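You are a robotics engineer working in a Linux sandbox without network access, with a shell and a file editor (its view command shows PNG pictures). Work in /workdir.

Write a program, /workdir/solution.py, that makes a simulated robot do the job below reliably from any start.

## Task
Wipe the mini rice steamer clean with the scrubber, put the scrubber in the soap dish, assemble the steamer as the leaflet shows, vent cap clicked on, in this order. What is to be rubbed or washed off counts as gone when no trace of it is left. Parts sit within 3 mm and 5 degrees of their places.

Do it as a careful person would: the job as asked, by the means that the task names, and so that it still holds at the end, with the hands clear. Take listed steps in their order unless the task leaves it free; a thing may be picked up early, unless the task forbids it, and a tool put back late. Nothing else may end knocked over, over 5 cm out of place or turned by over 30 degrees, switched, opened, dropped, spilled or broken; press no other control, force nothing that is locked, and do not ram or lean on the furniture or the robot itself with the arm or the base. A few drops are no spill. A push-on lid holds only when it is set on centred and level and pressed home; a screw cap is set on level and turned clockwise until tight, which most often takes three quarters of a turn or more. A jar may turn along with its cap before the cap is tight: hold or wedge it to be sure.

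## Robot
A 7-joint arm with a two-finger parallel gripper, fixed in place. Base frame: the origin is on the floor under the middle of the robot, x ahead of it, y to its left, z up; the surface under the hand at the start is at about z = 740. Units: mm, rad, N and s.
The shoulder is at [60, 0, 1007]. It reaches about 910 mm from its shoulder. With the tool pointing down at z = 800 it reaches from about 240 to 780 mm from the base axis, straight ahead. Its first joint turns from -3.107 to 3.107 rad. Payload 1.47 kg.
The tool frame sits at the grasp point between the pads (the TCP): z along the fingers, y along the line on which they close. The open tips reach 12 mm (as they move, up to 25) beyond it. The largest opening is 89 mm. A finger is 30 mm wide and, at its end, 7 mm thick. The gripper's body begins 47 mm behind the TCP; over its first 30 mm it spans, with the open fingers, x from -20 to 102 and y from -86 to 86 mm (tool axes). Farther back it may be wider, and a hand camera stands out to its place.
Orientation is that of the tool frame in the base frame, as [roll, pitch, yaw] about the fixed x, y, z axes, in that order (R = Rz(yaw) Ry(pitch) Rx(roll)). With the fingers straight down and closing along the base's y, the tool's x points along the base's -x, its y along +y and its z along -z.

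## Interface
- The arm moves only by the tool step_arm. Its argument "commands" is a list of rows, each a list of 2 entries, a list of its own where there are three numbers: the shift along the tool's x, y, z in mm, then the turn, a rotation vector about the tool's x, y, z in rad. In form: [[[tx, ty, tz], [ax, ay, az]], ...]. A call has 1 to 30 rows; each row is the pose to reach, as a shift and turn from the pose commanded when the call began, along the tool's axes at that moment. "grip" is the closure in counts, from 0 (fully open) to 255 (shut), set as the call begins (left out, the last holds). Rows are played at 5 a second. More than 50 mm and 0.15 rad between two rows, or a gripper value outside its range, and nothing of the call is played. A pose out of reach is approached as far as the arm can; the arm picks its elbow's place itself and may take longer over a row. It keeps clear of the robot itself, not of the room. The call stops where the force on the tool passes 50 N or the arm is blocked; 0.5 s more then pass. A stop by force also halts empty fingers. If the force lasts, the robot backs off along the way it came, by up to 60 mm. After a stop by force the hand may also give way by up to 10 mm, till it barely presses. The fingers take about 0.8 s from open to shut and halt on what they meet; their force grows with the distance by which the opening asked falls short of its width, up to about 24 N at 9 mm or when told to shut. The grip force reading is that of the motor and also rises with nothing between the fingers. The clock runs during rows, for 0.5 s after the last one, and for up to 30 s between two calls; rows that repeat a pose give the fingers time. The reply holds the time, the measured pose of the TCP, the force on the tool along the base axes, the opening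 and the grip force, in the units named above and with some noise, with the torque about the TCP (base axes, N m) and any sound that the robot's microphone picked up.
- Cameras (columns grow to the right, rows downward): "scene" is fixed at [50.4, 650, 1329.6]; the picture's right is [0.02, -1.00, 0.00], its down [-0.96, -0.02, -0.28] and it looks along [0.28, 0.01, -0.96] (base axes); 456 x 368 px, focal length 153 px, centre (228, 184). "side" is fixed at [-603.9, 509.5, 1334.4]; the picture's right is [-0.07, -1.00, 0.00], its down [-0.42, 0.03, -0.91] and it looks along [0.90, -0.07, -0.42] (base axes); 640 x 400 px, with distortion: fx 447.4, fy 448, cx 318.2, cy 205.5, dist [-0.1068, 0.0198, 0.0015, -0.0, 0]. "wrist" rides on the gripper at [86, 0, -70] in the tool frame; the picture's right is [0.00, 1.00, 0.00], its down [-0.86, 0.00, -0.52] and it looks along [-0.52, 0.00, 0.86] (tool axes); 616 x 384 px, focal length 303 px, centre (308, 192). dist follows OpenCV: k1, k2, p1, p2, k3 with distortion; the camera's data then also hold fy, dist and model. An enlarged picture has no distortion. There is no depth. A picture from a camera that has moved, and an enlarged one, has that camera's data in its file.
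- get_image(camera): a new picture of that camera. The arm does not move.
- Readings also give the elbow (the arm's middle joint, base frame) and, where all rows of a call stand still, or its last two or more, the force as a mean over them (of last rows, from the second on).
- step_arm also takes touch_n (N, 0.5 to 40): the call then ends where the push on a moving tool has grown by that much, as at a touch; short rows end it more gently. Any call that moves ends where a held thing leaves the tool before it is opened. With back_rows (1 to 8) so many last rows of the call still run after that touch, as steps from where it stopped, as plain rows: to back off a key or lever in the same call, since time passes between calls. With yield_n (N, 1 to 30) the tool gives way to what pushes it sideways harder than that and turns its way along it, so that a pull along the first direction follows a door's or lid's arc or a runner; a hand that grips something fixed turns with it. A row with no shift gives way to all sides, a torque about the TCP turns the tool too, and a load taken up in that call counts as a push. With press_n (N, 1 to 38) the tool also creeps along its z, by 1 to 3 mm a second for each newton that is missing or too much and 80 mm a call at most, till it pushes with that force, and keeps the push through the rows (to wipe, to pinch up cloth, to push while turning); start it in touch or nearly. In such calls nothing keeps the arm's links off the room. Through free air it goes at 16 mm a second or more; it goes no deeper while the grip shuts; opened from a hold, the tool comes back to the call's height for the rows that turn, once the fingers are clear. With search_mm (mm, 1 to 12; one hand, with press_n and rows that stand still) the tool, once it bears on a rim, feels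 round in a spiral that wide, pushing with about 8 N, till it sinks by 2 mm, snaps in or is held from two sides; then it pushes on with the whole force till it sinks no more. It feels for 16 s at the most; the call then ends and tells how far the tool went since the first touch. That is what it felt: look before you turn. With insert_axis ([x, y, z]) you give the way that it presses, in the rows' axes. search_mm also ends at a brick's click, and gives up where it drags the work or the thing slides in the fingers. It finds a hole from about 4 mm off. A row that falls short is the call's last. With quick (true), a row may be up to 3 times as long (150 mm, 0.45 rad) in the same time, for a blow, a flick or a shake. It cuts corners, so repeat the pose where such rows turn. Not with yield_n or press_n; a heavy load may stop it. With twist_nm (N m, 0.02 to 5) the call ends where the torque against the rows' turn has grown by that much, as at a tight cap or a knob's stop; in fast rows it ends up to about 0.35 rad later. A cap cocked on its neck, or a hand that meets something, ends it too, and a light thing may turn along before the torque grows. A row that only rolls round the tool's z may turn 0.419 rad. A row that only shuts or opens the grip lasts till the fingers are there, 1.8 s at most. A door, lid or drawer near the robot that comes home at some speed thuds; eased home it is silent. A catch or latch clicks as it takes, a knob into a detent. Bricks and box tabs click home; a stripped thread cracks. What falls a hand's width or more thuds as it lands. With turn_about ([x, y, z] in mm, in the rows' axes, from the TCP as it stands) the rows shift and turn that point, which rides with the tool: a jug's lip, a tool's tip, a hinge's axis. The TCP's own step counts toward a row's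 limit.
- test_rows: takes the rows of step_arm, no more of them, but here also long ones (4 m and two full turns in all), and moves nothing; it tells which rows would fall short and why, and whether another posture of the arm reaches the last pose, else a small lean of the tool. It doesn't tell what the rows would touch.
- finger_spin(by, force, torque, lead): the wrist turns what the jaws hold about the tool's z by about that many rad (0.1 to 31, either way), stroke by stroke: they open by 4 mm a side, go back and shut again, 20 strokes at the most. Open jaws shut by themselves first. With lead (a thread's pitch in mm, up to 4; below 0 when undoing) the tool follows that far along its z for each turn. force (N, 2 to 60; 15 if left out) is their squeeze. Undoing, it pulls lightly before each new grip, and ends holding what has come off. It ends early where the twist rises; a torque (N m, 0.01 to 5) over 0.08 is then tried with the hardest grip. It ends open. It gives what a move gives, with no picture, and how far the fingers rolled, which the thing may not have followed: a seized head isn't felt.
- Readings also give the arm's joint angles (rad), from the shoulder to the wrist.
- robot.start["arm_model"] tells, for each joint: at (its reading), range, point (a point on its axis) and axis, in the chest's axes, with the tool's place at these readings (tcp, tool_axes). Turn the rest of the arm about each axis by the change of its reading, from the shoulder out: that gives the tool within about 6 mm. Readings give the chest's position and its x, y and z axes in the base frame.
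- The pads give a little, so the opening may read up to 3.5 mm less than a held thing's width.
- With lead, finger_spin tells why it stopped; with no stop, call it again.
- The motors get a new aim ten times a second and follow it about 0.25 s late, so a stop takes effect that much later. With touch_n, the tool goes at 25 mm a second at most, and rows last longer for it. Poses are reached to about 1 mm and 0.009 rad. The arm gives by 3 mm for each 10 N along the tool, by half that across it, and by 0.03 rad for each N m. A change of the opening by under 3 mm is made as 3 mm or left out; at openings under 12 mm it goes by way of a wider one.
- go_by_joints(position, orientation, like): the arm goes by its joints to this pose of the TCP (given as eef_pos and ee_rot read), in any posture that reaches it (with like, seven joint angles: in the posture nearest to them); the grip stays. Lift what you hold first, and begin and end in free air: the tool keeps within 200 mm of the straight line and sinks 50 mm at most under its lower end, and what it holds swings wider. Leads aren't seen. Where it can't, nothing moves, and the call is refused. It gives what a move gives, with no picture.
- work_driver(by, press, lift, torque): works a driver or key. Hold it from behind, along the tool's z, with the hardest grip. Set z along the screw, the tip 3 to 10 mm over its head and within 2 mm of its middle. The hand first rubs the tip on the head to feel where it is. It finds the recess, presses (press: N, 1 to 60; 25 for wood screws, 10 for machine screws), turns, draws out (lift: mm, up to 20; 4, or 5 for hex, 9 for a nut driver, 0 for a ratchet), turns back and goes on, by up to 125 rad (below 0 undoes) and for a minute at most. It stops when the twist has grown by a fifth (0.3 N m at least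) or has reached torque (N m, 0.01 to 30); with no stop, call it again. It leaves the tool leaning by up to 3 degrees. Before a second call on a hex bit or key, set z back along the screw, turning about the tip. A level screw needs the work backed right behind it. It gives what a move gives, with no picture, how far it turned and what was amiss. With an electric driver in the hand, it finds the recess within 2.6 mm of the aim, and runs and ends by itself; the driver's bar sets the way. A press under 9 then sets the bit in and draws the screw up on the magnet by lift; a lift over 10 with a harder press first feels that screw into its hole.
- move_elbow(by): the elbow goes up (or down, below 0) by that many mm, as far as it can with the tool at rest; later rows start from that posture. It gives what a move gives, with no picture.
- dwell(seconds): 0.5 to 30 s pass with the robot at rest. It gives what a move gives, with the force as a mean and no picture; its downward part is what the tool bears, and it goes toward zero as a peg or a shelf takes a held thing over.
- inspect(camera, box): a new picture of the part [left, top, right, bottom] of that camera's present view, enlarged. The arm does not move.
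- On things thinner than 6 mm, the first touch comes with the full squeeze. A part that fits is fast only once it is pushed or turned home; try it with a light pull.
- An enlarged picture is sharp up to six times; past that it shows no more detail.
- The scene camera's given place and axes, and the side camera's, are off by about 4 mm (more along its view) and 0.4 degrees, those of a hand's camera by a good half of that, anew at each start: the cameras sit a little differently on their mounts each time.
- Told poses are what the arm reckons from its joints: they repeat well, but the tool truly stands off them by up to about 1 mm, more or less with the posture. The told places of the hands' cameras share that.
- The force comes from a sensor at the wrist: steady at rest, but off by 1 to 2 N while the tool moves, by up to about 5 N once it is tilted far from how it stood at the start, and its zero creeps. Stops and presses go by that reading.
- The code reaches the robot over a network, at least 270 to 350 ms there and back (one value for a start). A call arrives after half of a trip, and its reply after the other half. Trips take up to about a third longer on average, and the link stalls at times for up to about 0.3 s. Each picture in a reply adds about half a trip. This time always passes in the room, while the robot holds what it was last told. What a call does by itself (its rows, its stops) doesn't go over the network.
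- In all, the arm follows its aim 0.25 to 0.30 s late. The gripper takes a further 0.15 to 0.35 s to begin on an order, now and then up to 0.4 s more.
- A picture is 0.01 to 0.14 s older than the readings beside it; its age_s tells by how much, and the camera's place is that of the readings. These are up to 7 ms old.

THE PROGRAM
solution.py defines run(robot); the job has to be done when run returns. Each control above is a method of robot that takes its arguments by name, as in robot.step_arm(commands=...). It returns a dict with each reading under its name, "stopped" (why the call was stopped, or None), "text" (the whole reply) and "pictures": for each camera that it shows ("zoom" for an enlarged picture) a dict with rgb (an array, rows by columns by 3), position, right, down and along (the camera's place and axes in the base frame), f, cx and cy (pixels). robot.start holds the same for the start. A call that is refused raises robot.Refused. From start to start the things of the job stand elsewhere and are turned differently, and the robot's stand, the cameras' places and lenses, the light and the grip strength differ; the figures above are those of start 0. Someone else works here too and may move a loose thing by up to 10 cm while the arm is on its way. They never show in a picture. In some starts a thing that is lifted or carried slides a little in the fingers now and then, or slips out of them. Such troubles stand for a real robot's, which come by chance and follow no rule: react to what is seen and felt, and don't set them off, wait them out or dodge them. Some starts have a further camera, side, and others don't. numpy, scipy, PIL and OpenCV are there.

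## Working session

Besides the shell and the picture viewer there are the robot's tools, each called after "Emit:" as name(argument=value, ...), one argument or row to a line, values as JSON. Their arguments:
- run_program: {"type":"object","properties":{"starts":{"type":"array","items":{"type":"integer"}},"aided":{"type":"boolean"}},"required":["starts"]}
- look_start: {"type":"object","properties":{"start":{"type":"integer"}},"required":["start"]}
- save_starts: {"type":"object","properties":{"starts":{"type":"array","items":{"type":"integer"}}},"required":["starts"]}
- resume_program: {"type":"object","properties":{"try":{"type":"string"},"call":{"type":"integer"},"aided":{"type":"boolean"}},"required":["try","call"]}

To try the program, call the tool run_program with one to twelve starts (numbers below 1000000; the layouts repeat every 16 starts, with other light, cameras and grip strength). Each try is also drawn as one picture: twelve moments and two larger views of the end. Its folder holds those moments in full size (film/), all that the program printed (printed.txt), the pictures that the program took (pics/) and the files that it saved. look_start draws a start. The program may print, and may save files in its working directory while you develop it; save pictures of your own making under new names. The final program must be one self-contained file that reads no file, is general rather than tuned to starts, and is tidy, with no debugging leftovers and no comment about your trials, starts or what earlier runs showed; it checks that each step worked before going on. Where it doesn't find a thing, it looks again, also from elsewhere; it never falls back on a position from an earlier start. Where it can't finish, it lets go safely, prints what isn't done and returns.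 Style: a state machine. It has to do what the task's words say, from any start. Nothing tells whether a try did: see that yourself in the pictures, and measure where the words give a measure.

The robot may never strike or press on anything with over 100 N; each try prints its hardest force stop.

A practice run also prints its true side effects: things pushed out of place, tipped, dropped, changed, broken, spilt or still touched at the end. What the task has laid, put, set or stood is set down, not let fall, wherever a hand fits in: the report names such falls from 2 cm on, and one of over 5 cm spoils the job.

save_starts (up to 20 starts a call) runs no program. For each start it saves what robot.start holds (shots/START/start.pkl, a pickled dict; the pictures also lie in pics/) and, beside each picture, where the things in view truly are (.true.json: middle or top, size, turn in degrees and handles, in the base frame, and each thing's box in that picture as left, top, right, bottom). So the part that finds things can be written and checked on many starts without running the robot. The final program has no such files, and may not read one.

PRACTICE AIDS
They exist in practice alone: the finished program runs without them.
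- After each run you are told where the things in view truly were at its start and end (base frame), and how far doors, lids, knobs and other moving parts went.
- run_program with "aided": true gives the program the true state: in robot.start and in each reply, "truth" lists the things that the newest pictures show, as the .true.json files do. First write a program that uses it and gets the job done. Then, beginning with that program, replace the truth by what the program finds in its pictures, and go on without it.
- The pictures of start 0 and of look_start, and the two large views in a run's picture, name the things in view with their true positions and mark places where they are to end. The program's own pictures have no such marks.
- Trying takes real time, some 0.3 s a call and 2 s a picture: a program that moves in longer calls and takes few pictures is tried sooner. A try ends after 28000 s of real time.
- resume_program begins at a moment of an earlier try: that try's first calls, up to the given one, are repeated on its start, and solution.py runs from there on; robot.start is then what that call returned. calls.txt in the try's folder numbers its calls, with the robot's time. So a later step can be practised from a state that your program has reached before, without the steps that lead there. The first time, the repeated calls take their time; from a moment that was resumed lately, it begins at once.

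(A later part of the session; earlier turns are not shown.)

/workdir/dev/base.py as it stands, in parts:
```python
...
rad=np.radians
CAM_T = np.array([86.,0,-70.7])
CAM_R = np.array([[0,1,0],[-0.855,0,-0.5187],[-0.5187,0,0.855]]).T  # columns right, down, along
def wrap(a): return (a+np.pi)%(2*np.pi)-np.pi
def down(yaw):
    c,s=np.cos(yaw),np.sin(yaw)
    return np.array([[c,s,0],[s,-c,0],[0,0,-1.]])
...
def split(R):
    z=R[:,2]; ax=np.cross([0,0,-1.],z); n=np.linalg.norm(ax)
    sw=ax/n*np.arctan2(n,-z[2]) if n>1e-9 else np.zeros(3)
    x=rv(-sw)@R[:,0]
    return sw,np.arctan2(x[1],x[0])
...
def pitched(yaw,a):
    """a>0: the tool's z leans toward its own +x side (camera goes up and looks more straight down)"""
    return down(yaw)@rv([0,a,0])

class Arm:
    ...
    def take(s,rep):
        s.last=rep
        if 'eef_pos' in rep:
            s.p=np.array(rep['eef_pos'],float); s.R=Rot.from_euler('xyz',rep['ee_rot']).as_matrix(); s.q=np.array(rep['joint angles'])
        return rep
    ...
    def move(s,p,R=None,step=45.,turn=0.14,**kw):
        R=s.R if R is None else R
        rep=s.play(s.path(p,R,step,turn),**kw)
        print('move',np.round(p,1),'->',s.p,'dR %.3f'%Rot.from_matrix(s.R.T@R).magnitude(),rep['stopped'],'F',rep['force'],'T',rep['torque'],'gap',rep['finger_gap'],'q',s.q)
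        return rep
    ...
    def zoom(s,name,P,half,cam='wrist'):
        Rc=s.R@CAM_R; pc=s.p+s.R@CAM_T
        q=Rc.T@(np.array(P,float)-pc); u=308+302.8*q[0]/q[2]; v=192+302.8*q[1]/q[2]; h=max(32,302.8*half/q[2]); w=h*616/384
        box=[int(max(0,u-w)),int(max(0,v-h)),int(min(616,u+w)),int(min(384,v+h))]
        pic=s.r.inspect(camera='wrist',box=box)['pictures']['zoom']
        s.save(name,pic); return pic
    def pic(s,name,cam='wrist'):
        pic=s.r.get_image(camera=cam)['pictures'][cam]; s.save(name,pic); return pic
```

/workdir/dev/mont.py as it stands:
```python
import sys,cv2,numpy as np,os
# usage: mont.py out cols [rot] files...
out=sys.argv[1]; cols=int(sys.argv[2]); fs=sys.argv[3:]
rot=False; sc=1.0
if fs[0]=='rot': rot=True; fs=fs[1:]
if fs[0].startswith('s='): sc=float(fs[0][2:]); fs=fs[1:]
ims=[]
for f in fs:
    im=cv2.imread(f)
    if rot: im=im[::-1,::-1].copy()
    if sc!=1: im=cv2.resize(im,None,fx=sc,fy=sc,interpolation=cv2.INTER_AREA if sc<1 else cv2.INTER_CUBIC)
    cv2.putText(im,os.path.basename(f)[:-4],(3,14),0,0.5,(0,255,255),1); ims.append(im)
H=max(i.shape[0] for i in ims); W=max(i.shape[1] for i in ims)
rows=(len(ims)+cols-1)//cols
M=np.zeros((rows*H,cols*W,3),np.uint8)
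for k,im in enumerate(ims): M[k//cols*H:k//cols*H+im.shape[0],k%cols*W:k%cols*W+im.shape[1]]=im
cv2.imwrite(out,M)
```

View /workdir/v/a.png

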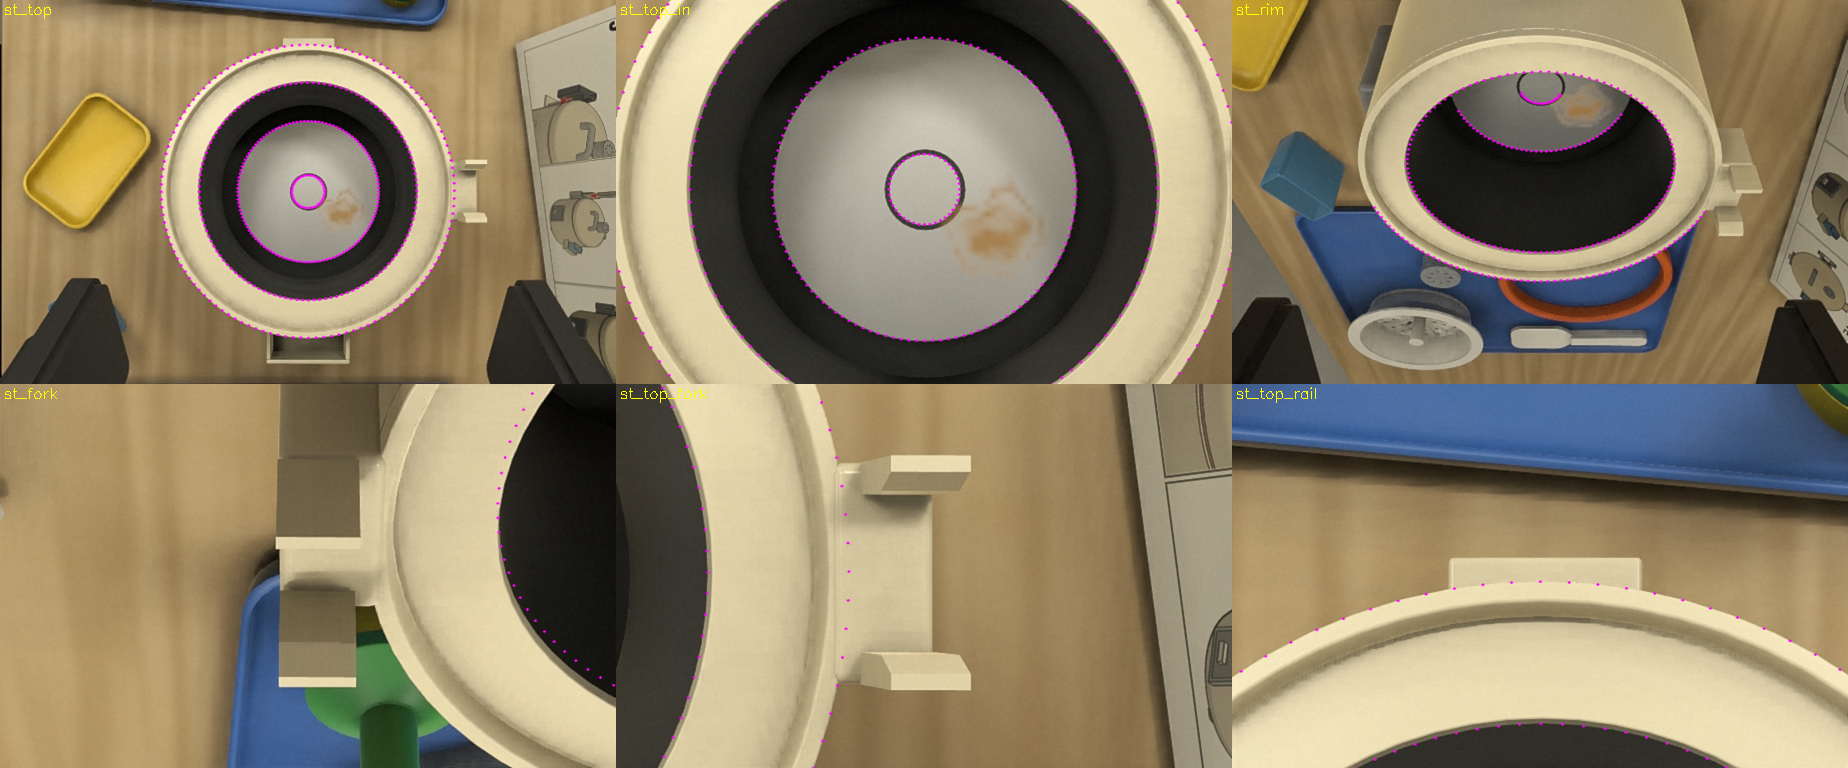

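```bash
cd /workdir/dev; cat > kin.py <<'EOF'
class Chain:
    """The arm's joints as screws, from robot.start['arm_model']."""
    def __init__(self, start):
        m = start['arm_model']
        A = np.array(start['chest axes'], float).T
        o = np.array(start['chest position'], float)
        self.at = np.array(m['at'])
        self.lo, self.hi = np.array(m['range']).T
        self.points = np.array(m['point']) @ A.T + o
        self.axes = np.array(m['axis']) @ A.T
        self.axes /= np.linalg.norm(self.axes, axis=1)[:, None]
        self.p0 = A @ m['tcp'] + o
        self.R0 = Rot.from_matrix(A @ np.array(m['tool_axes']).T).as_matrix()
        self.shoulder = self.points[0]

    def forward(self, q):
        R, t = np.eye(3), np.zeros(3)
        turns = Rot.from_rotvec(self.axes * (q - self.at)[:, None]).as_matrix()
        points, axes = np.zeros((7, 3)), np.zeros((7, 3))
        for i in range(7):
            points[i], axes[i] = R @ self.points[i] + t, R @ self.axes[i]
            t = t + R @ (self.points[i] - turns[i] @ self.points[i])
            R = R @ turns[i]
        p = R @ self.p0 + t
        return p, R @ self.R0, np.vstack([np.cross(axes, p - points).T, axes.T]), points

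    def solve(self, p, R):
        az = np.arctan2(p[1] - self.shoulder[1], p[0] - self.shoulder[0])
        q = np.array([az, 0.1, 0, 1.7, 0, 1.35, wrap(az - split(R)[1])])
        free = [0, 1, 3, 4, 5, 6]
        w = np.array([1, 1, 1, 250, 250, 250.])
        for _ in range(60):
            pq, Rq, J, _ = self.forward(q)
            e = np.r_[p - pq, Rot.from_matrix(R @ Rq.T).as_rotvec()] * w
            if np.abs(e).max() < 0.05:
                q[6] = wrap(q[6])
                return q
            J = J[:, free] * w[:, None]
            d = J.T @ np.linalg.solve(J @ J.T + 30 * np.eye(6), e)
            q[free] += d * min(1, 0.4 / np.abs(d).max())
        return None
EOF
cat > m2.py <<'EOF'
exec(open('base.py').read()); exec(open('kin.py').read())
np.set_printoptions(precision=3,suppress=True,linewidth=160)
d=pickle.load(open('../shots/1/start.pkl','rb')); c=Chain(d)
print(c.forward(np.array([1.279,0.487,0.281,1.253,-0.45,1.679,-0.892]))[0],'196.2 538 1021.1')
print(c.forward(np.array([1.382,-0.721,-2.059,1.204,-0.278,1.881,0.824]))[::3],'331.9 -425.5 1023.6')
for r in (160,180,200,230,300,400,500,600,650,700,720,740,780):
    print(r,[None if q is None else q[[1,3,5]].round(2).tolist() for q in [c.solve(np.array([60+r,0,z]),down(0)) for z in (770,900,1000,1100)]])
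for t in (10,15,20,25,30,45):
    print('tilt',t,[max([r for r in range(500,900,5) if (lambda q:q is not None and q[3]>0.6)(c.solve(np.array([60+r,0,z]),pitched(0,rad(t))))]+[0]) for z in (770,860,950,1000,1050)])
EOF
python3 m2.py
```

```text
[ 195.643  538.317 1021.122] 196.2 538 1021.1
(array([ 332.283, -425.675, 1024.068]), array([[  60.   ,    0.024, 1007.   ],
       [  60.   ,    0.024, 1007.   ],
       [  23.785, -189.998, 1227.057],
       [  65.919, -216.888, 1210.826],
       [ 275.737, -492.698, 1267.049],
       [ 275.737, -492.698, 1267.049],
       [ 332.123, -493.994, 1157.381]])) 331.9 -425.5 1023.6
160 [[-0.87, 3.34, 0.67], [-1.29, 3.06, 1.37], [-1.21, 2.75, 1.6], [-1.07, 2.41, 1.8]]
180 [[-0.66, 3.26, 0.54], [-1.15, 3.02, 1.27], [-1.12, 2.73, 1.53], [-1.0, 2.39, 1.75]]
200 [[-0.52, 3.19, 0.47], [-1.02, 2.98, 1.18], [-1.03, 2.7, 1.47], [-0.93, 2.37, 1.71]]
230 [[-0.36, 3.09, 0.41], [-0.84, 2.91, 1.08], [-0.9, 2.65, 1.39], [-0.83, 2.33, 1.65]]
300 [[-0.1, 2.85, 0.39], [-0.51, 2.72, 0.93], [-0.61, 2.49, 1.26], [-0.59, 2.19, 1.54]]
400 [[0.17, 2.51, 0.47], [-0.14, 2.4, 0.88], [-0.25, 2.21, 1.19], [-0.26, 1.93, 1.47]]
500 [[0.41, 2.12, 0.6], [0.17, 2.03, 0.94], [0.08, 1.85, 1.21], [0.08, 1.56, 1.5]]
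600 [[0.68, 1.67, 0.79], [0.5, 1.57, 1.08], [0.44, 1.36, 1.34], [0.52, 0.95, 1.67]]
650 [[0.85, 1.37, 0.92], [0.69, 1.26, 1.2], [0.68, 0.98, 1.48], None]
700 [[1.08, 0.96, 1.11], [0.99, 0.74, 1.41], None, None]
720 [[1.25, 0.64, 1.25], None, None, None]
740 [None, None, None, None]
780 [None, None, None, None]
tilt 10 [760, 755, 735, 720, 700]
tilt 15 [780, 775, 760, 745, 725]
tilt 20 [800, 795, 780, 765, 750]
tilt 25 [815, 815, 800, 790, 770]
tilt 30 [830, 830, 820, 810, 795]
tilt 45 [860, 870, 870, 860, 850]
```

View /workdir/runs/004_start1/film.png

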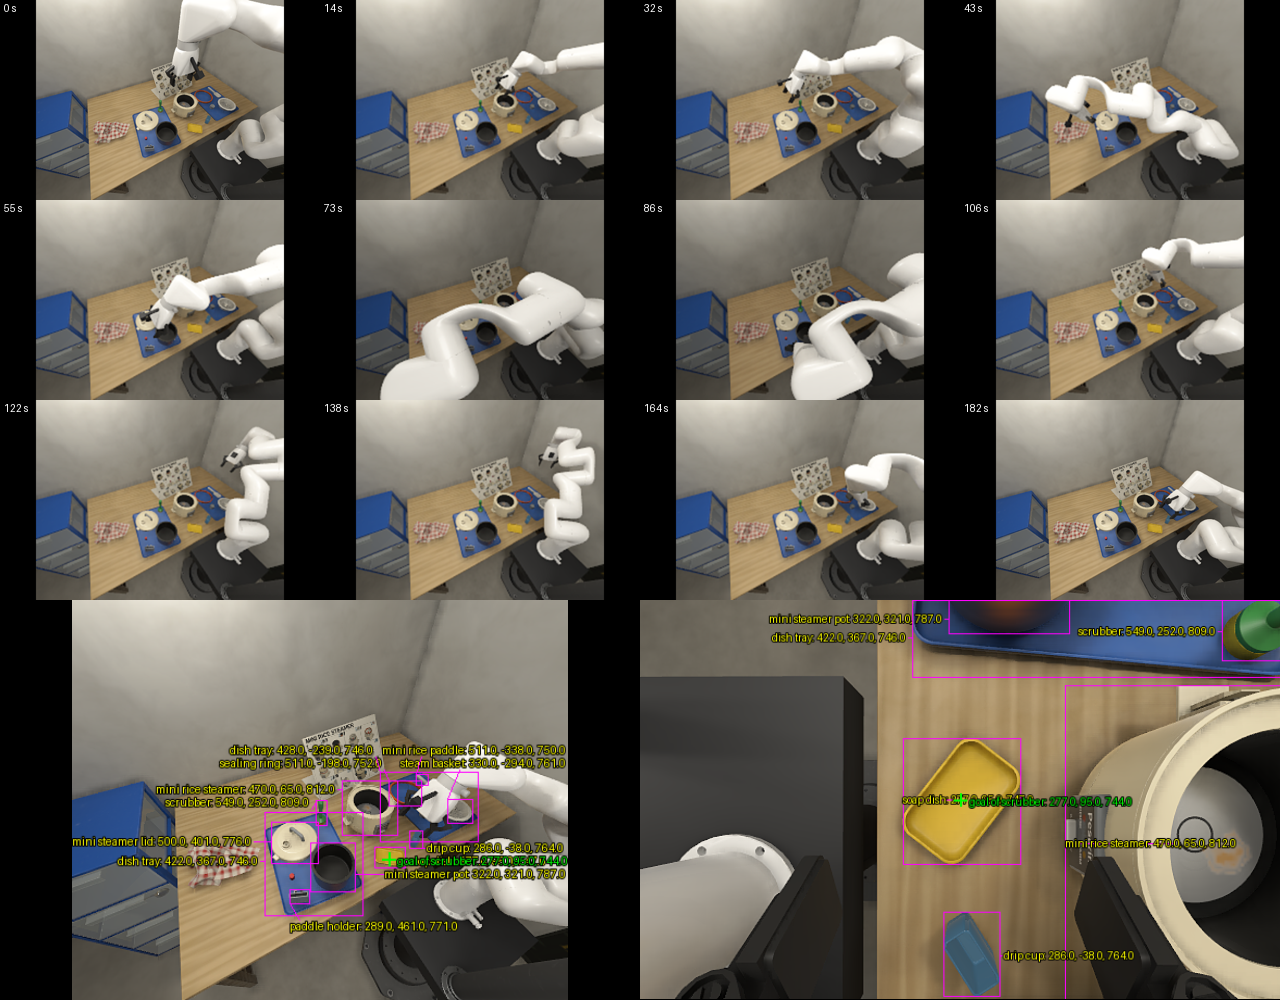

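```bash
cd /workdir; python3 dev/mont.py v/a.png 2 s=1.4 shots/1/pics/000_scene.png shots/1/pics/000_side.png shots/5/pics/000_scene.png shots/5/pics/000_side.png
```

```text
(no output)
```

View /workdir/v/a.png

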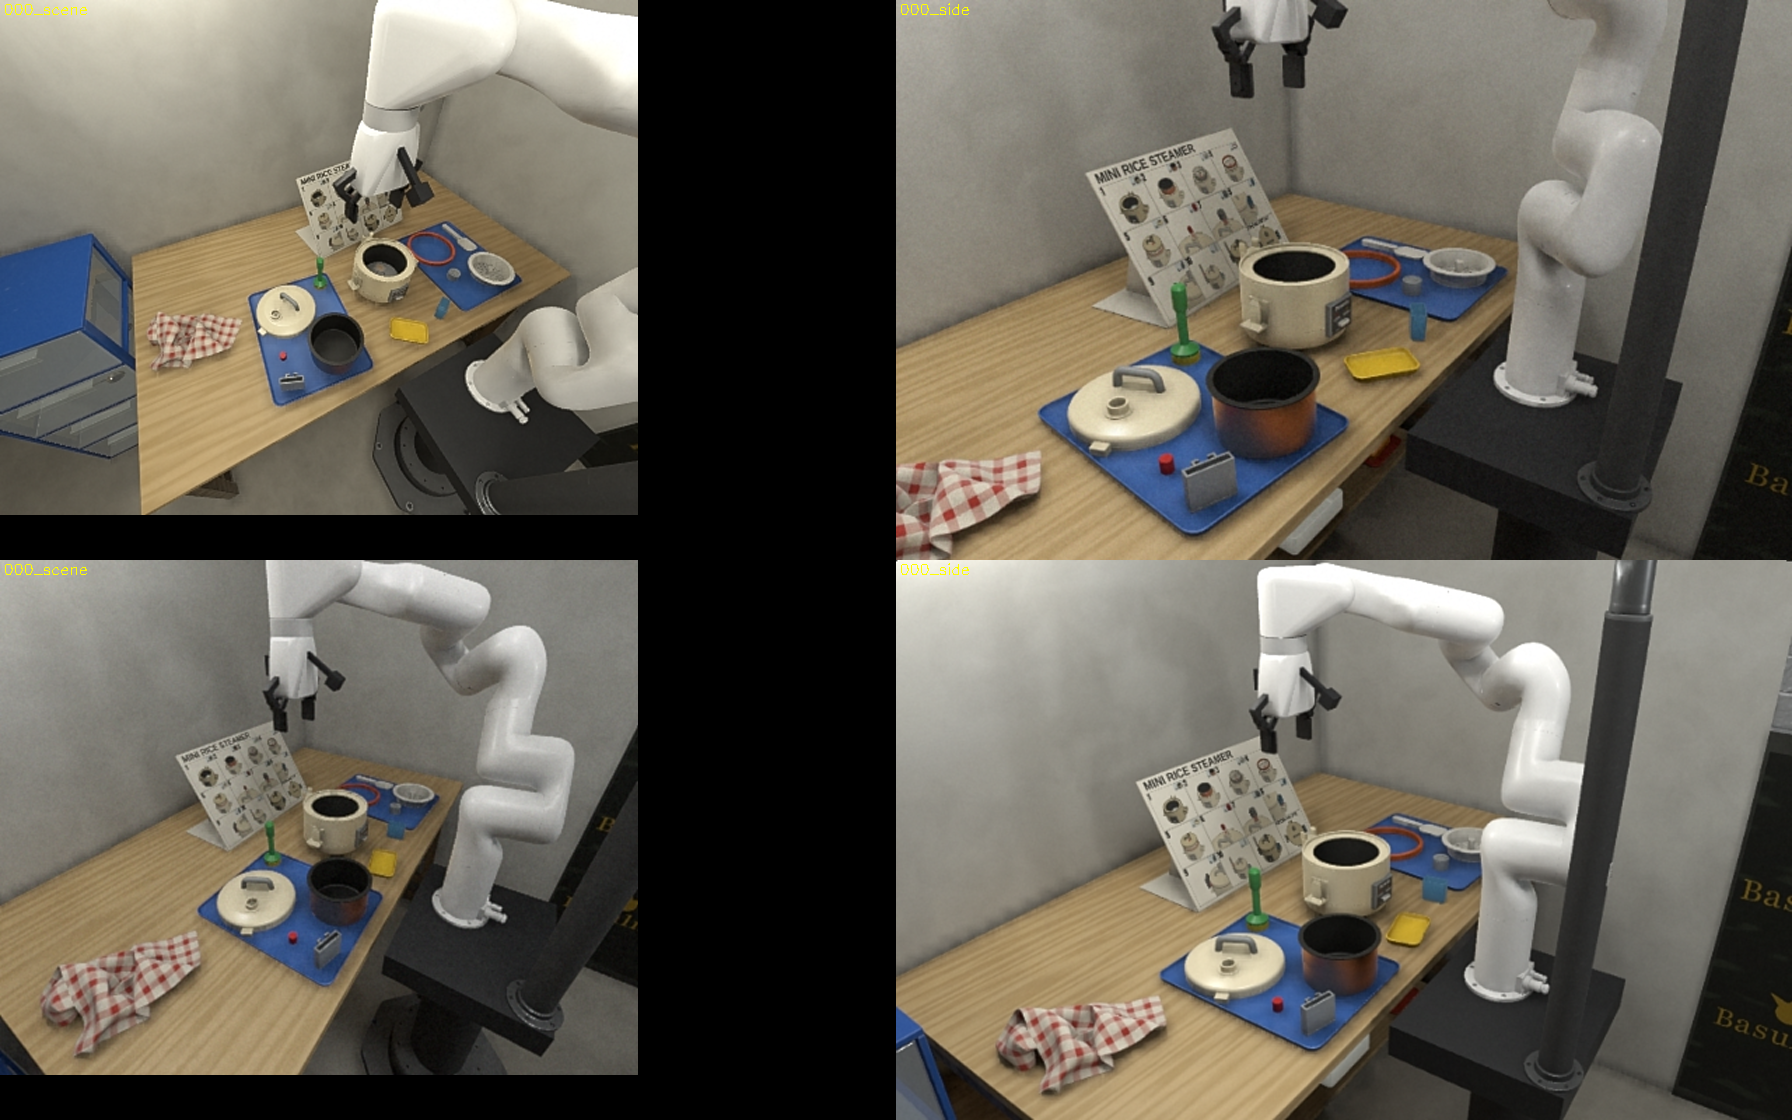

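```bash
cd /workdir/dev; cat > m3.py <<'EOF'
import pickle,numpy as np,cv2
np.set_printoptions(precision=0,suppress=True)
def ray(s,cam,u,v):
    p=pickle.load(open(f'../shots/{s}/start.pkl','rb'))['pictures'][cam]
    K=np.array([[p['f'],0,p['cx']],[0,p.get('fy',p['f']),p['cy']],[0,0,1]])
    x=cv2.undistortPoints(np.array([[[u,v]]],float),K,p.get('dist',np.zeros(5)))[0,0]
    return p['position'],p['right']*x[0]+p['down']*x[1]+p['along']
def on(s,cam,u,v,z): o,d=ray(s,cam,u/1.4,v/1.4); return o+d*(z-o[2])/d[2]
print('table corners',on(1,'scene',570,273,740),on(1,'scene',132,257,740),on(1,'scene',142,514,740),on(1,'side',1290-896,195,740))
print('pole',on(1,'scene',497,497,740),on(1,'side',1617-896,480,740),on(5,'side',1555-896,1065-560,740))
for r in (ray(1,'side',(1290-896)/1.4,100/1.4),ray(1,'scene',436/1.4,125/1.4)):
    o,d=r; print('corner ray',[ (o+d*(x-o[0])/d[0]) for x in (900,950,1000,1050)])
EOF
python3 m3.py
```

```text
table corners [ 214. -582.  740.] [991. 830. 740.] [201. 823. 740.] [ 999. -565.  740.]
pole [-94. 160. 740.] [-97. 151. 740.] [-100.  151.  740.]
corner ray [array([ 900., -455., 1033.]), array([ 950., -517., 1021.]), array([1000., -578., 1009.]), array([1050., -640.,  997.])]
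corner ray [array([ 900., -462., 1035.]), array([ 950., -519., 1008.]), array([1000., -575.,  981.]), array([1050., -632.,  955.])]
```

```bash
cd /workdir; cat > dev/e2.py <<'EOF'
np.set_printoptions(precision=2,suppress=True,linewidth=200)
def run(robot):
    a=Arm(robot); ch=Chain(robot.start)
    def joints(p,R):
        q=ch.solve(np.array(p,float),R); t=a.last['time']
        rep=a.take(robot.go_by_joints(position=list(map(float,p)),orientation=Rot.from_matrix(R).as_euler('xyz').tolist(),like=q.tolist()))
        print('J',np.round(p,1),a.p-p,Rot.from_matrix(R.T@a.R).as_rotvec()*1e3,'q',q,a.q,'dt %.1f'%(rep['time']-t),rep['stopped'])
        a.cp=np.array(p,float); a.cR=R
    def step(d,tag='',n=1,**kw):
        d=np.array(d,float); rows=[[(a.cR.T@d*k/n).tolist(),[0,0,0]] for k in range(1,n+1)]
        rep=a.take(robot.step_arm(commands=rows,**kw)); a.cp=a.cp+d
        print('S',tag,d,'err',a.p-a.cp,Rot.from_matrix(a.cR.T@a.R).as_rotvec()*1e3,rep['time'],rep['stopped'],rep['force'],rep['finger_gap'],rep['grip_force'])
    def dwell(t):
        rep=a.take(robot.dwell(seconds=t)); print('D err',a.p-a.cp,Rot.from_matrix(a.cR.T@a.R).as_rotvec()*1e3,rep['force'])
    joints([420,250,1050],down(rad(60))); print(a.last['text'])
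    dwell(.5); dwell(1); step([0,0,0]); step([0,0,0])
    for d in ([.3,0,0],[.3,0,0],[.3,0,0],[.3,0,0],[-.3,0,0],[-.3,0,0],[-.3,0,0],[-.3,0,0],[0,1,0],[0,-1,0],[0,3,0],[0,-3,0],[0,0,-10],[0,0,-10],[0,0,-10],[0,0,10],[20,0,0],[-20,0,0],[20,0,0],[-20,0,0]):
        step(d)
    step([0,0,-40]); dwell(.5); dwell(.5); step([0,0,40],n=8); dwell(.5)
    C=np.array([470,65,830.])
    k=0
    for az,th,d in [(0,0,270),(120,0,270),(-120,0,270),(60,22,270),(-60,22,270),(160,22,270),(-160,22,270),(90,31,230),(-90,31,230),(0,10,200),(90,0,200),(-90,0,380),(90,45,260),(-90,45,260)]:
        R=pitched(rad(az),rad(31.24-th)); p=C-d*(R@CAM_R)[:,2]-R@CAM_T
        joints(p,R); dwell(.5); a.zoom(f'cal{k:02d}',C,95); k+=1
    joints([470,65,1000],down(0))
    for g in (0,60,120,180,220,255):
        step([0,0,0],n=6,grip=g); a.pic(f'fing{g:03d}')
    joints([400,-60,1000],down(0))
    joints([640,-120,950],down(rad(-90)))
    a.move([660,-120,800])
    for g in (255,220,180,120,60,0):
        a.take(robot.step_arm(commands=[[[0,0,0],[0,0,0]]],grip=g))
        rep=a.move([660,-120,745],step=3,touch_n=3); print(g,rep['text'] if g==255 else '')
        a.move([660,-120,775])
EOF
cat dev/base.py dev/kin.py dev/e2.py > solution.py
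```

```text
(no output)
```

Emit:
run_program(
  starts=[1],
)

```text
start 1: the program ran to its end; ended at 182 s after 106 calls; force stops 0; side effects: cooker set leaflet is still touched; picture: runs/005_start1/film.png
truly, at the start (base frame, mm): scrubber middle [549.0, 252.0, 809.0], turned 85.0 degrees; mini rice steamer middle [470.0, 65.0, 812.0], turned -90.0 degrees; wand dish top [277.0, 95.0, 744.0], turned 52.0 degrees; mini steamer pot middle [322.0, 321.0, 787.0], turned 85.0 degrees; steam basket middle [330.0, -294.0, 761.0], turned 90.0 degrees; sealing ring middle [511.0, -198.0, 752.0], turned 90.0 degrees; mini steamer lid middle [500.0, 401.0, 776.0], turned 23.0 degrees; steam valve middle [368.0, 457.0, 754.0], turned 85.0 degrees; drip cup middle [286.0, -38.0, 764.0], turned -147.0 degrees; paddle holder middle [289.0, 461.0, 771.0], turned -20.0 degrees; mini rice paddle middle [511.0, -338.0, 750.0], turned 39.0 degrees; vent cap middle [373.0, -174.0, 757.0], turned 90.0 degrees
truly, at the end (base frame, mm): scrubber middle [549.0, 252.0, 809.0], turned 85.0 degrees; mini rice steamer middle [470.0, 65.0, 812.0], turned -90.0 degrees; wand dish top [277.0, 95.0, 744.0], turned 52.0 degrees; mini steamer pot middle [322.0, 321.0, 787.0], turned 85.0 degrees; steam basket middle [330.0, -294.0, 761.0], turned 90.0 degrees; sealing ring middle [511.0, -198.0, 752.0], turned 90.0 degrees; mini steamer lid middle [500.0, 401.0, 776.0], turned 23.0 degrees; steam valve middle [368.0, 457.0, 754.0], turned 85.0 degrees; drip cup middle [286.0, -38.0, 764.0], turned -147.0 degrees; paddle holder middle [289.0, 461.0, 771.0], turned -20.0 degrees; mini rice paddle middle [511.0, -338.0, 750.0], turned 39.0 degrees;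 vent cap middle [373.0, -174.0, 757.0], turned 90.0 degrees; leaflet middle [781.0, 3.0, 873.0], turned -81.0 degrees; dish tray middle [428.0, -239.0, 746.0], turned -90.0 degrees; soap dish middle [277.0, 95.0, 747.0], turned 52.0 degrees
s the tool got
move [ 660 -120  775] -> [ 659.  -120.   774.8] dR 0.000 None F [0.1, 0.7, -0.4] T [-0.1, 0.01, 0.0] gap 0.0 q [-0.18  0.71 -0.02  1.61  0.02  0.83  1.36]
move [ 660 -120  745] -> [ 660.  -120.5  765.1] dR 0.000 stopped in row 6: the force on the tool changed by as much as was asked; the commanded pose now lies on the row's line, as far along as the tool got F [-0.4, 0.6, 0.3] T [-0.08, -0.03, 0.0] gap 12.1 q [-0.18  0.73 -0.02  1.6   0.02  0.81  1.36]
220 
move [ 660 -120  775] -> [ 659.3 -120.1  774.7] dR 0.000 None F [-0.1, 0.5, -0.4] T [-0.08, -0.02, 0.0] gap 12.1 q [-0.18  0.71 -0.02  1.6   0.02  0.83  1.36]
move [ 660 -120  745] -> [ 660.2 -119.7  764.9] dR 0.000 stopped in row 5: the force on the tool changed by as much as was asked; the commanded pose now lies on the row's line, as far along as the tool got F [-0.2, 0.7, 0.4] T [-0.09, -0.01, 0.01] gap 26.1 q [-0.18  0.73 -0.02  1.6   0.02  0.81  1.36]
180 
move [ 660 -120  775] -> [ 660.2 -120.   774.6] dR 0.001 None F [0.2, 0.5, -0.2] T [-0.08, 0.02, -0.01] gap 26.1 q [-0.18  0.71 -0.02  1.6   0.02  0.83  1.36]
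move [ 660 -120  745] -> [ 660.1 -119.6  771.3] dR 0.000 stopped in row 3: the force on the tool changed by as much as was asked; the commanded pose now lies on the row's line, as far along as the tool got F [-0.1, 0.6, -0.2] T [-0.1, -0.01, 0.0] gap 46.8 q [-0.18  0.72 -0.03  1.6   0.02  0.82  1.36]
120 
move [ 660 -120  775] -> [ 659.5 -120.7  774.7] dR 0.000 None F [0.0, 0.5, -0.3] T [-0.07, 0.0, 0.0] gap 46.8 q [-0.18  0.71 -0.03  1.6   0.02  0.83  1.36]
move [ 660 -120  745] -> [ 660.5 -120.5  774.8] dR 0.001 stopped in row 3: the force on the tool changed by as much as was asked; the commanded pose now lies on the row's line, as far along as the tool got F [-0.2, 0.6, -0.4] T [-0.09, -0.02, -0.01] gap 67.9 q [-0.18  0.71 -0.03  1.6   0.02  0.83  1.36]
60 
move [ 660 -120  775] -> [ 659.3 -120.   775.1] dR 0.001 None F [0.0, 0.5, -0.3] T [-0.07, 0.0, -0.01] gap 67.9 q [-0.17  0.71 -0.03  1.61  0.02  0.83  1.36]
move [ 660 -120  745] -> [ 659.8 -120.2  775. ] dR 0.001 stopped in row 2: the force on the tool changed by as much as was asked; the commanded pose now lies on the row's line, as far along as the tool got F [-0.8, 0.5, 0.1] T [-0.09, -0.04, -0.02] gap 88.9 q [-0.17  0.71 -0.03  1.6   0.02  0.83  1.36]
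0 
move [ 660 -120  775] -> [ 659.8 -120.2  775. ] dR 0.000 None F [-0.8, 0.4, 0.2] T [-0.09, -0.05, -0.01] gap 88.9 q [-0.17  0.71 -0.03  1.6   0.02  0.83  1.36]
```

```bash
cd /workdir; cut -c1-210 runs/005_start1/printed.txt | head -110 | grep -v "^D err.*xx" | awk 'NR<=43 || /^J/ || /^move/ || /stopped/ || /^S/' | head -82; python3 dev/mont.py v/a.png 3 runs/005_start1/fing*.png
```

```text
J [ 420  250 1050] [ 0.   0.1 -0.3] [-1.59 -3.    3.2 ] q [ 0.61 -0.14  0.    1.95 -0.    1.33 -0.44] [ 0.6  -0.14  0.01  1.95 -0.    1.33 -0.43] dt 3.2 None
time: 3.2
eef_pos: [420.0, 250.1, 1049.7]
ee_rot: [3.14, 0.003, 1.044]
force: [0.0, 0.0, 0.3]
torque: [0.0, 0.01, 0.0]
finger_gap: 88.9
grip_force: 0.0
joint angles: [0.6, -0.136, 0.007, 1.951, -0.002, 1.33, -0.435]
elbow: [70.0, 7.0, 1304.0]
chest position: [-0.0, -0.0, 1007.0]
chest axes: [[1.0, 0.0, 0.0], [0.0, 1.0, 0.0], [0.0, 0.0, 1.0]]
D err [0.1 0.2 0.1] [-1.59 -3.    2.2 ] [0.0, 0.0, 0.3]
D err [0.1 0.2 0. ] [-1.59 -3.    2.2 ] [0.1, 0.1, 0.2]
S  [0. 0. 0.] err [0.1 0.2 0. ] [-1.59 -3.    2.2 ] 7.4 None [0.1, 0.0, 0.2] 88.9 0.0
S  [0. 0. 0.] err [0.1 0.2 0. ] [-1.59 -3.    2.2 ] 8.5 None [0.0, 0.0, 0.3] 88.9 0.1
S  [0.3 0.  0. ] err [-0.2  0.2  0. ] [-1.59 -3.    2.2 ] 9.6 None [0.0, 0.0, 0.1] 88.9 0.1
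S  [0.3 0.  0. ] err [ 0.6 -0.2  0.1] [-1.59 -3.    2.2 ] 10.6 None [-0.1, 0.1, 0.2] 88.9 0.0
S  [0.3 0.  0. ] err [ 0.2 -0.1  0.1] [-1.59 -3.    2.2 ] 11.7 None [0.0, 0.0, 0.2] 88.9 0.0
S  [0.3 0.  0. ] err [-0.1 -0.1  0.1] [-1.59 -3.    2.2 ] 12.8 None [-0.1, 0.1, 0.1] 88.9 0.0
S  [-0.3  0.   0. ] err [ 0.2 -0.1  0.1] [-1.59 -3.    2.2 ] 13.9 None [-0.1, 0.2, 0.2] 88.9 0.1
S  [-0.3  0.   0. ] err [ 0.5 -0.1  0.1] [-1.59 -3.    2.2 ] 14.9 None [-0.1, 0.1, 0.0] 88.9 0.2
S  [-0.3  0.   0. ] err [-0.2  0.3 -0.1] [-1.59 -3.    2.2 ] 16.0 None [0.0, 0.3, 0.0] 88.9 0.1
S  [-0.3  0.   0. ] err [ 0.1  0.3 -0.2] [-1.59 -3.    2.2 ] 17.1 None [-0.1, 0.1, 0.0] 88.9 0.1
S  [0. 1. 0.] err [ 0.1 -0.7 -0.2] [-1.59 -3.    2.2 ] 18.1 None [0.0, 0.1, -0.1] 88.9 0.0
S  [ 0. -1.  0.] err [ 0.1  0.2 -0.2] [-1.59 -3.    2.2 ] 19.2 None [-0.1, 0.1, -0.1] 88.9 0.0
S  [0. 3. 0.] err [0.1 0.  0.3] [-1.59 -3.    2.2 ] 20.2 None [-0.1, 0.0, 0.0] 88.9 0.0
S  [ 0. -3.  0.] err [0.2 0.2 0. ] [-1.59 -3.    2.2 ] 21.3 None [-0.1, 0.2, 0.0] 88.9 0.1
S  [  0.   0. -10.] err [0.  0.3 0.4] [-1.59 -3.    2.2 ] 22.4 None [-0.1, 0.2, 0.0] 88.9 0.0
S  [  0.   0. -10.] err [ 0.1 -0.1 -0.4] [-1.59 -3.    2.2 ] 23.5 None [0.0, 0.0, 0.1] 88.9 0.0
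S  [  0.   0. -10.] err [ 0.2 -0.1  0.1] [-1.59 -3.    2.2 ] 24.5 None [0.0, 0.1, 0.3] 88.9 0.1
S  [ 0.  0. 10.] err [-0.5 -0.4  0.2] [-1.59 -2.    2.2 ] 25.6 None [-0.1, -0.1, -0.2] 88.9 0.0
S  [20.  0.  0.] err [0.3 0.1 0.1] [ 0.41 -3.    2.2 ] 26.7 None [0.1, 0.1, -0.4] 88.9 0.1
S  [-20.   0.   0.] err [-0.2 -0.1 -0.5] [-1.59 -3.    2.2 ] 27.8 None [0.1, -0.2, -0.1] 88.9 0.0
S  [20.  0.  0.] err [ 0.4 -0.1  0.4] [-1.59 -3.    2.2 ] 28.8 None [0.1, 0.2, -0.2] 88.9 0.1
S  [-20.   0.   0.] err [-0.4 -0.5 -0.5] [-1.59 -3.    2.2 ] 29.9 None [-0.1, 0.2, 0.0] 88.9 0.1
S  [  0.   0. -40.] err [0.2 0.2 0. ] [-1.59 -3.    2.2 ] 31.1 None [0.1, 0.2, 0.1] 88.9 0.1
D err [0.2 0.  0.2] [-1.59 -3.    2.2 ] [0.0, 0.2, 0.0]
D err [0.2 0.  0.2] [-1.59 -3.    2.2 ] [-0.1, 0.1, 0.1]
S  [ 0.  0. 40.] err [-0.2 -0.3  0. ] [-1.59 -3.    2.2 ] 36.3 None [0.0, 0.1, -0.1] 88.9 0.1
D err [-0.2 -0.3  0.1] [-1.59 -3.    2.2 ] [0.0, 0.2, -0.2]
J [433.2  65.  995. ] [-0.15 -0.6   0.24] [-0.56 -0.24 -1.71] q [ 0.21 -0.7   0.    2.77 -0.21  0.55  0.35] [ 0.2  -0.7   0.01  2.77 -0.19  0.55  0.34] dt 2.0 None
D err [-0.15 -0.5   0.24] [ 0.63 -0.24 -1.71] [0.6, 0.0, -0.2]
J [488.4  33.1 995. ] [-0.02 -0.29  0.24] [ 0.87 -2.24  1.2 ] q [-0.16  0.1   0.    1.86  0.42  1.54 -2.34] [-0.08  0.1  -0.07  1.86  0.42  1.55 -2.34] dt 4.6 None
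J [488.4  96.9 995. ] [ 0.38  0.09 -0.06] [ 1.2  -0.24 -4.61] q [ 0.4   0.23  0.    1.69 -0.32  1.67  2.54] [ 0.45  0.23 -0.04  1.69 -0.31  1.67  2.53] dt 7.0 None
J [483.8  88.9 996.8] [0.48 0.27 0.05] [ 0.56 -2.27  0.2 ] q [ 0.15 -0.22  0.    2.21  0.15  1.05 -0.97] [ 0.19 -0.21 -0.04  2.21  0.13  1.05 -0.96] dt 5.5 None
J [483.8  41.1 996.8] [-0.42 -0.47  0.05] [-0.02 -1.27  3.75] q [ 0.17 -0.21  0.    2.2  -0.17  1.1   1.29] [ 0.13 -0.21  0.04  2.2  -0.16  1.1   1.28] dt 4.1 None
J [444.   74.5 996.8] [-0.03  0.25 -0.45] [ 1.67 -4.27 -0.46] q [ 0.15 -0.17  0.    2.11  0.08  1.34 -2.67] [ 0.17 -0.17 -0.02  2.12  0.07  1.33 -2.67] dt 6.0 None
J [444.   55.5 996.8] [-0.03 -0.05  0.05] [-3.35  0.73 -1.51] q [ 0.16 -0.16  0.    2.1  -0.03  1.36  2.96] [ 0.13 -0.16  0.02  2.1  -0.02  1.36  2.96] dt 7.8 None
J [470.   97.8 956.1] [-0.4   0.23 -0.29] [ 3.59 -2.19 -0.2 ] q [ 0.23 -0.15  0.    2.23  0.    1.05 -1.34] [ 0.32 -0.14 -0.08  2.23 -0.01  1.06 -1.33] dt 6.4 None
J [470.   32.2 956.1] [ 0.   -0.43  0.01] [-1.59 -6.19 -3.8 ] q [ 0.08 -0.18  0.    2.27 -0.    1.05  1.65] [ 0.01 -0.18  0.07  2.27  0.01  1.06  1.63] dt 4.9 None
J [450.2  65.  929.9] [ 0.    0.4  -0.41] [-1.78  1.3  -4.66] q [ 0.18 -0.43  0.    2.7  -0.14  0.51  0.29] [ 0.17 -0.43  0.01  2.7  -0.13  0.51  0.29] dt 3.1 None
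J [470.   28.1 925. ] [ 0.6  -0.05 -0.06] [0.66 2.76 1.53] q [-0.19 -0.07  0.    2.3   0.6   1.11 -2.09] [-0.1  -0.07 -0.1   2.29  0.6   1.11 -2.09] dt 4.3 None
J [ 470.   101.8 1105. ] [0.   0.56 0.14] [2.97 2.76 1.02] q [ 0.52 -0.02  0.    1.71 -0.47  1.72  2.09] [ 0.17 -0.02  0.35  1.71 -0.47  1.72  2.09] dt 6.2 None
J [470.  148.5 965.6] [ 0.1  -0.12 -0.53] [-0.46 -0.84 -0.2 ] q [ 0.45 -0.03  0.    2.07 -0.23  1.21 -1.02] [ 0.18 -0.03  0.27  2.07 -0.22  1.21 -1.03] dt 5.0 None
J [470.  -18.5 965.6] [0.   0.02 0.27] [-1.07 -0.84  2.14] q [-0.17 -0.17  0.    2.23  0.26  1.13  1.29] [-0.18 -0.16  0.02  2.23  0.27  1.13  1.28] dt 4.1 None
J [ 470   65 1000] [-0.5  0.1  0. ] [-1.59  4.   -2.  ] q [ 0.16 -0.2   0.    2.16  0.    1.18  0.16] [ 0.14 -0.21  0.02  2.17  0.    1.18  0.15] dt 2.8 None
S  [0. 0. 0.] err [-0.5  0.1  0. ] [-1.59  3.    0.  ] 132.4 None [0.1, 0.4, -0.2] 88.9 0.1
S  [0. 0. 0.] err [-0.5  0.1 -0.1] [-1.59  2.    0.  ] 135.4 None [0.1, 0.5, -0.1] 67.9 0.1
S  [0. 0. 0.] err [-0.5  0.1 -0.1] [-1.59  3.    0.  ] 138.6 None [0.1, 0.4, -0.2] 46.8 0.2
S  [0. 0. 0.] err [-0.5  0.1 -0.1] [-1.59  3.    0.  ] 141.7 None [0.1, 0.5, -0.2] 26.1 0.1
S  [0. 0. 0.] err [-0.5  0.1 -0.1] [-1.59  3.    0.  ] 144.7 None [0.0, 0.5, -0.1] 12.1 0.1
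S  [0. 0. 0.] err [-0.5  0.1 -0.1] [-1.59  3.    0.  ] 147.7 None [0.0, 0.4, -0.1] 0.0 22.4
J [ 400  -60 1000] [-0.3  0.1  0. ] [-1.6  3.   2. ] q [-0.18 -0.44  0.    2.37  0.    1.21 -0.17] [-0.16 -0.45 -0.01  2.38 -0.    1.21 -0.17] dt 2.1 None
J [ 640 -120  950] [0.6 0.3 0.1] [0.59 0.   0.2 ] q [-0.2   0.43  0.    1.52 -0.    1.19  1.37] [-0.2   0.43 -0.01  1.52  0.    1.19  1.36] dt 2.8 None
move [ 660 -120  800] -> [ 659.4 -120.2  799.9] dR 0.002 None F [0.0, 0.6, -0.5] T [-0.09, 0.0, 0.0] gap 0.0 q [-0.18  0.67 -0.02  1.6   0.01  0.88  1.36]
move [ 660 -120  745] -> [ 659.9 -120.1  764.2] dR 0.000 stopped in row 15: the force on the tool changed by as much as was asked; the commanded pose now lies on the row's line, as far along as the tool got F [
stopped in row 15: the force on the tool changed by as much as was asked; the commanded pose now lies on the row's line, as far along as the tool got
move [ 660 -120  775] -> [ 659.  -120.   774.8] dR 0.000 None F [0.1, 0.7, -0.4] T [-0.1, 0.01, 0.0] gap 0.0 q [-0.18  0.71 -0.02  1.61  0.02  0.83  1.36]
move [ 660 -120  745] -> [ 660.  -120.5  765.1] dR 0.000 stopped in row 6: the force on the tool changed by as much as was asked; the commanded pose now lies on the row's line, as far along as the tool got F [-
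move [ 660 -120  775] -> [ 659.3 -120.1  774.7] dR 0.000 None F [-0.1, 0.5, -0.4] T [-0.08, -0.02, 0.0] gap 12.1 q [-0.18  0.71 -0.02  1.6   0.02  0.83  1.36]
move [ 660 -120  745] -> [ 660.2 -119.7  764.9] dR 0.000 stopped in row 5: the force on the tool changed by as much as was asked; the commanded pose now lies on the row's line, as far along as the tool got F [-
move [ 660 -120  775] -> [ 660.2 -120.   774.6] dR 0.001 None F [0.2, 0.5, -0.2] T [-0.08, 0.02, -0.01] gap 26.1 q [-0.18  0.71 -0.02  1.6   0.02  0.83  1.36]
move [ 660 -120  745] -> [ 660.1 -119.6  771.3] dR 0.000 stopped in row 3: the force on the tool changed by as much as was asked; the commanded pose now lies on the row's line, as far along as the tool got F [-
move [ 660 -120  775] -> [ 659.5 -120.7  774.7] dR 0.000 None F [0.0, 0.5, -0.3] T [-0.07, 0.0, 0.0] gap 46.8 q [-0.18  0.71 -0.03  1.6   0.02  0.83  1.36]
move [ 660 -120  745] -> [ 660.5 -120.5  774.8] dR 0.001 stopped in row 3: the force on the tool changed by as much as was asked; the commanded pose now lies on the row's line, as far along as the tool got F [-
move [ 660 -120  775] -> [ 659.3 -120.   775.1] dR 0.001 None F [0.0, 0.5, -0.3] T [-0.07, 0.0, -0.01] gap 67.9 q [-0.17  0.71 -0.03  1.61  0.02  0.83  1.36]
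move [ 660 -120  745] -> [ 659.8 -120.2  775. ] dR 0.001 stopped in row 2: the force on the tool changed by as much as was asked; the commanded pose now lies on the row's line, as far along as the tool got F [-
move [ 660 -120  775] -> [ 659.8 -120.2  775. ] dR 0.000 None F [-0.8, 0.4, 0.2] T [-0.09, -0.05, -0.01] gap 88.9 q [-0.17  0.71 -0.03  1.6   0.02  0.83  1.36]
```

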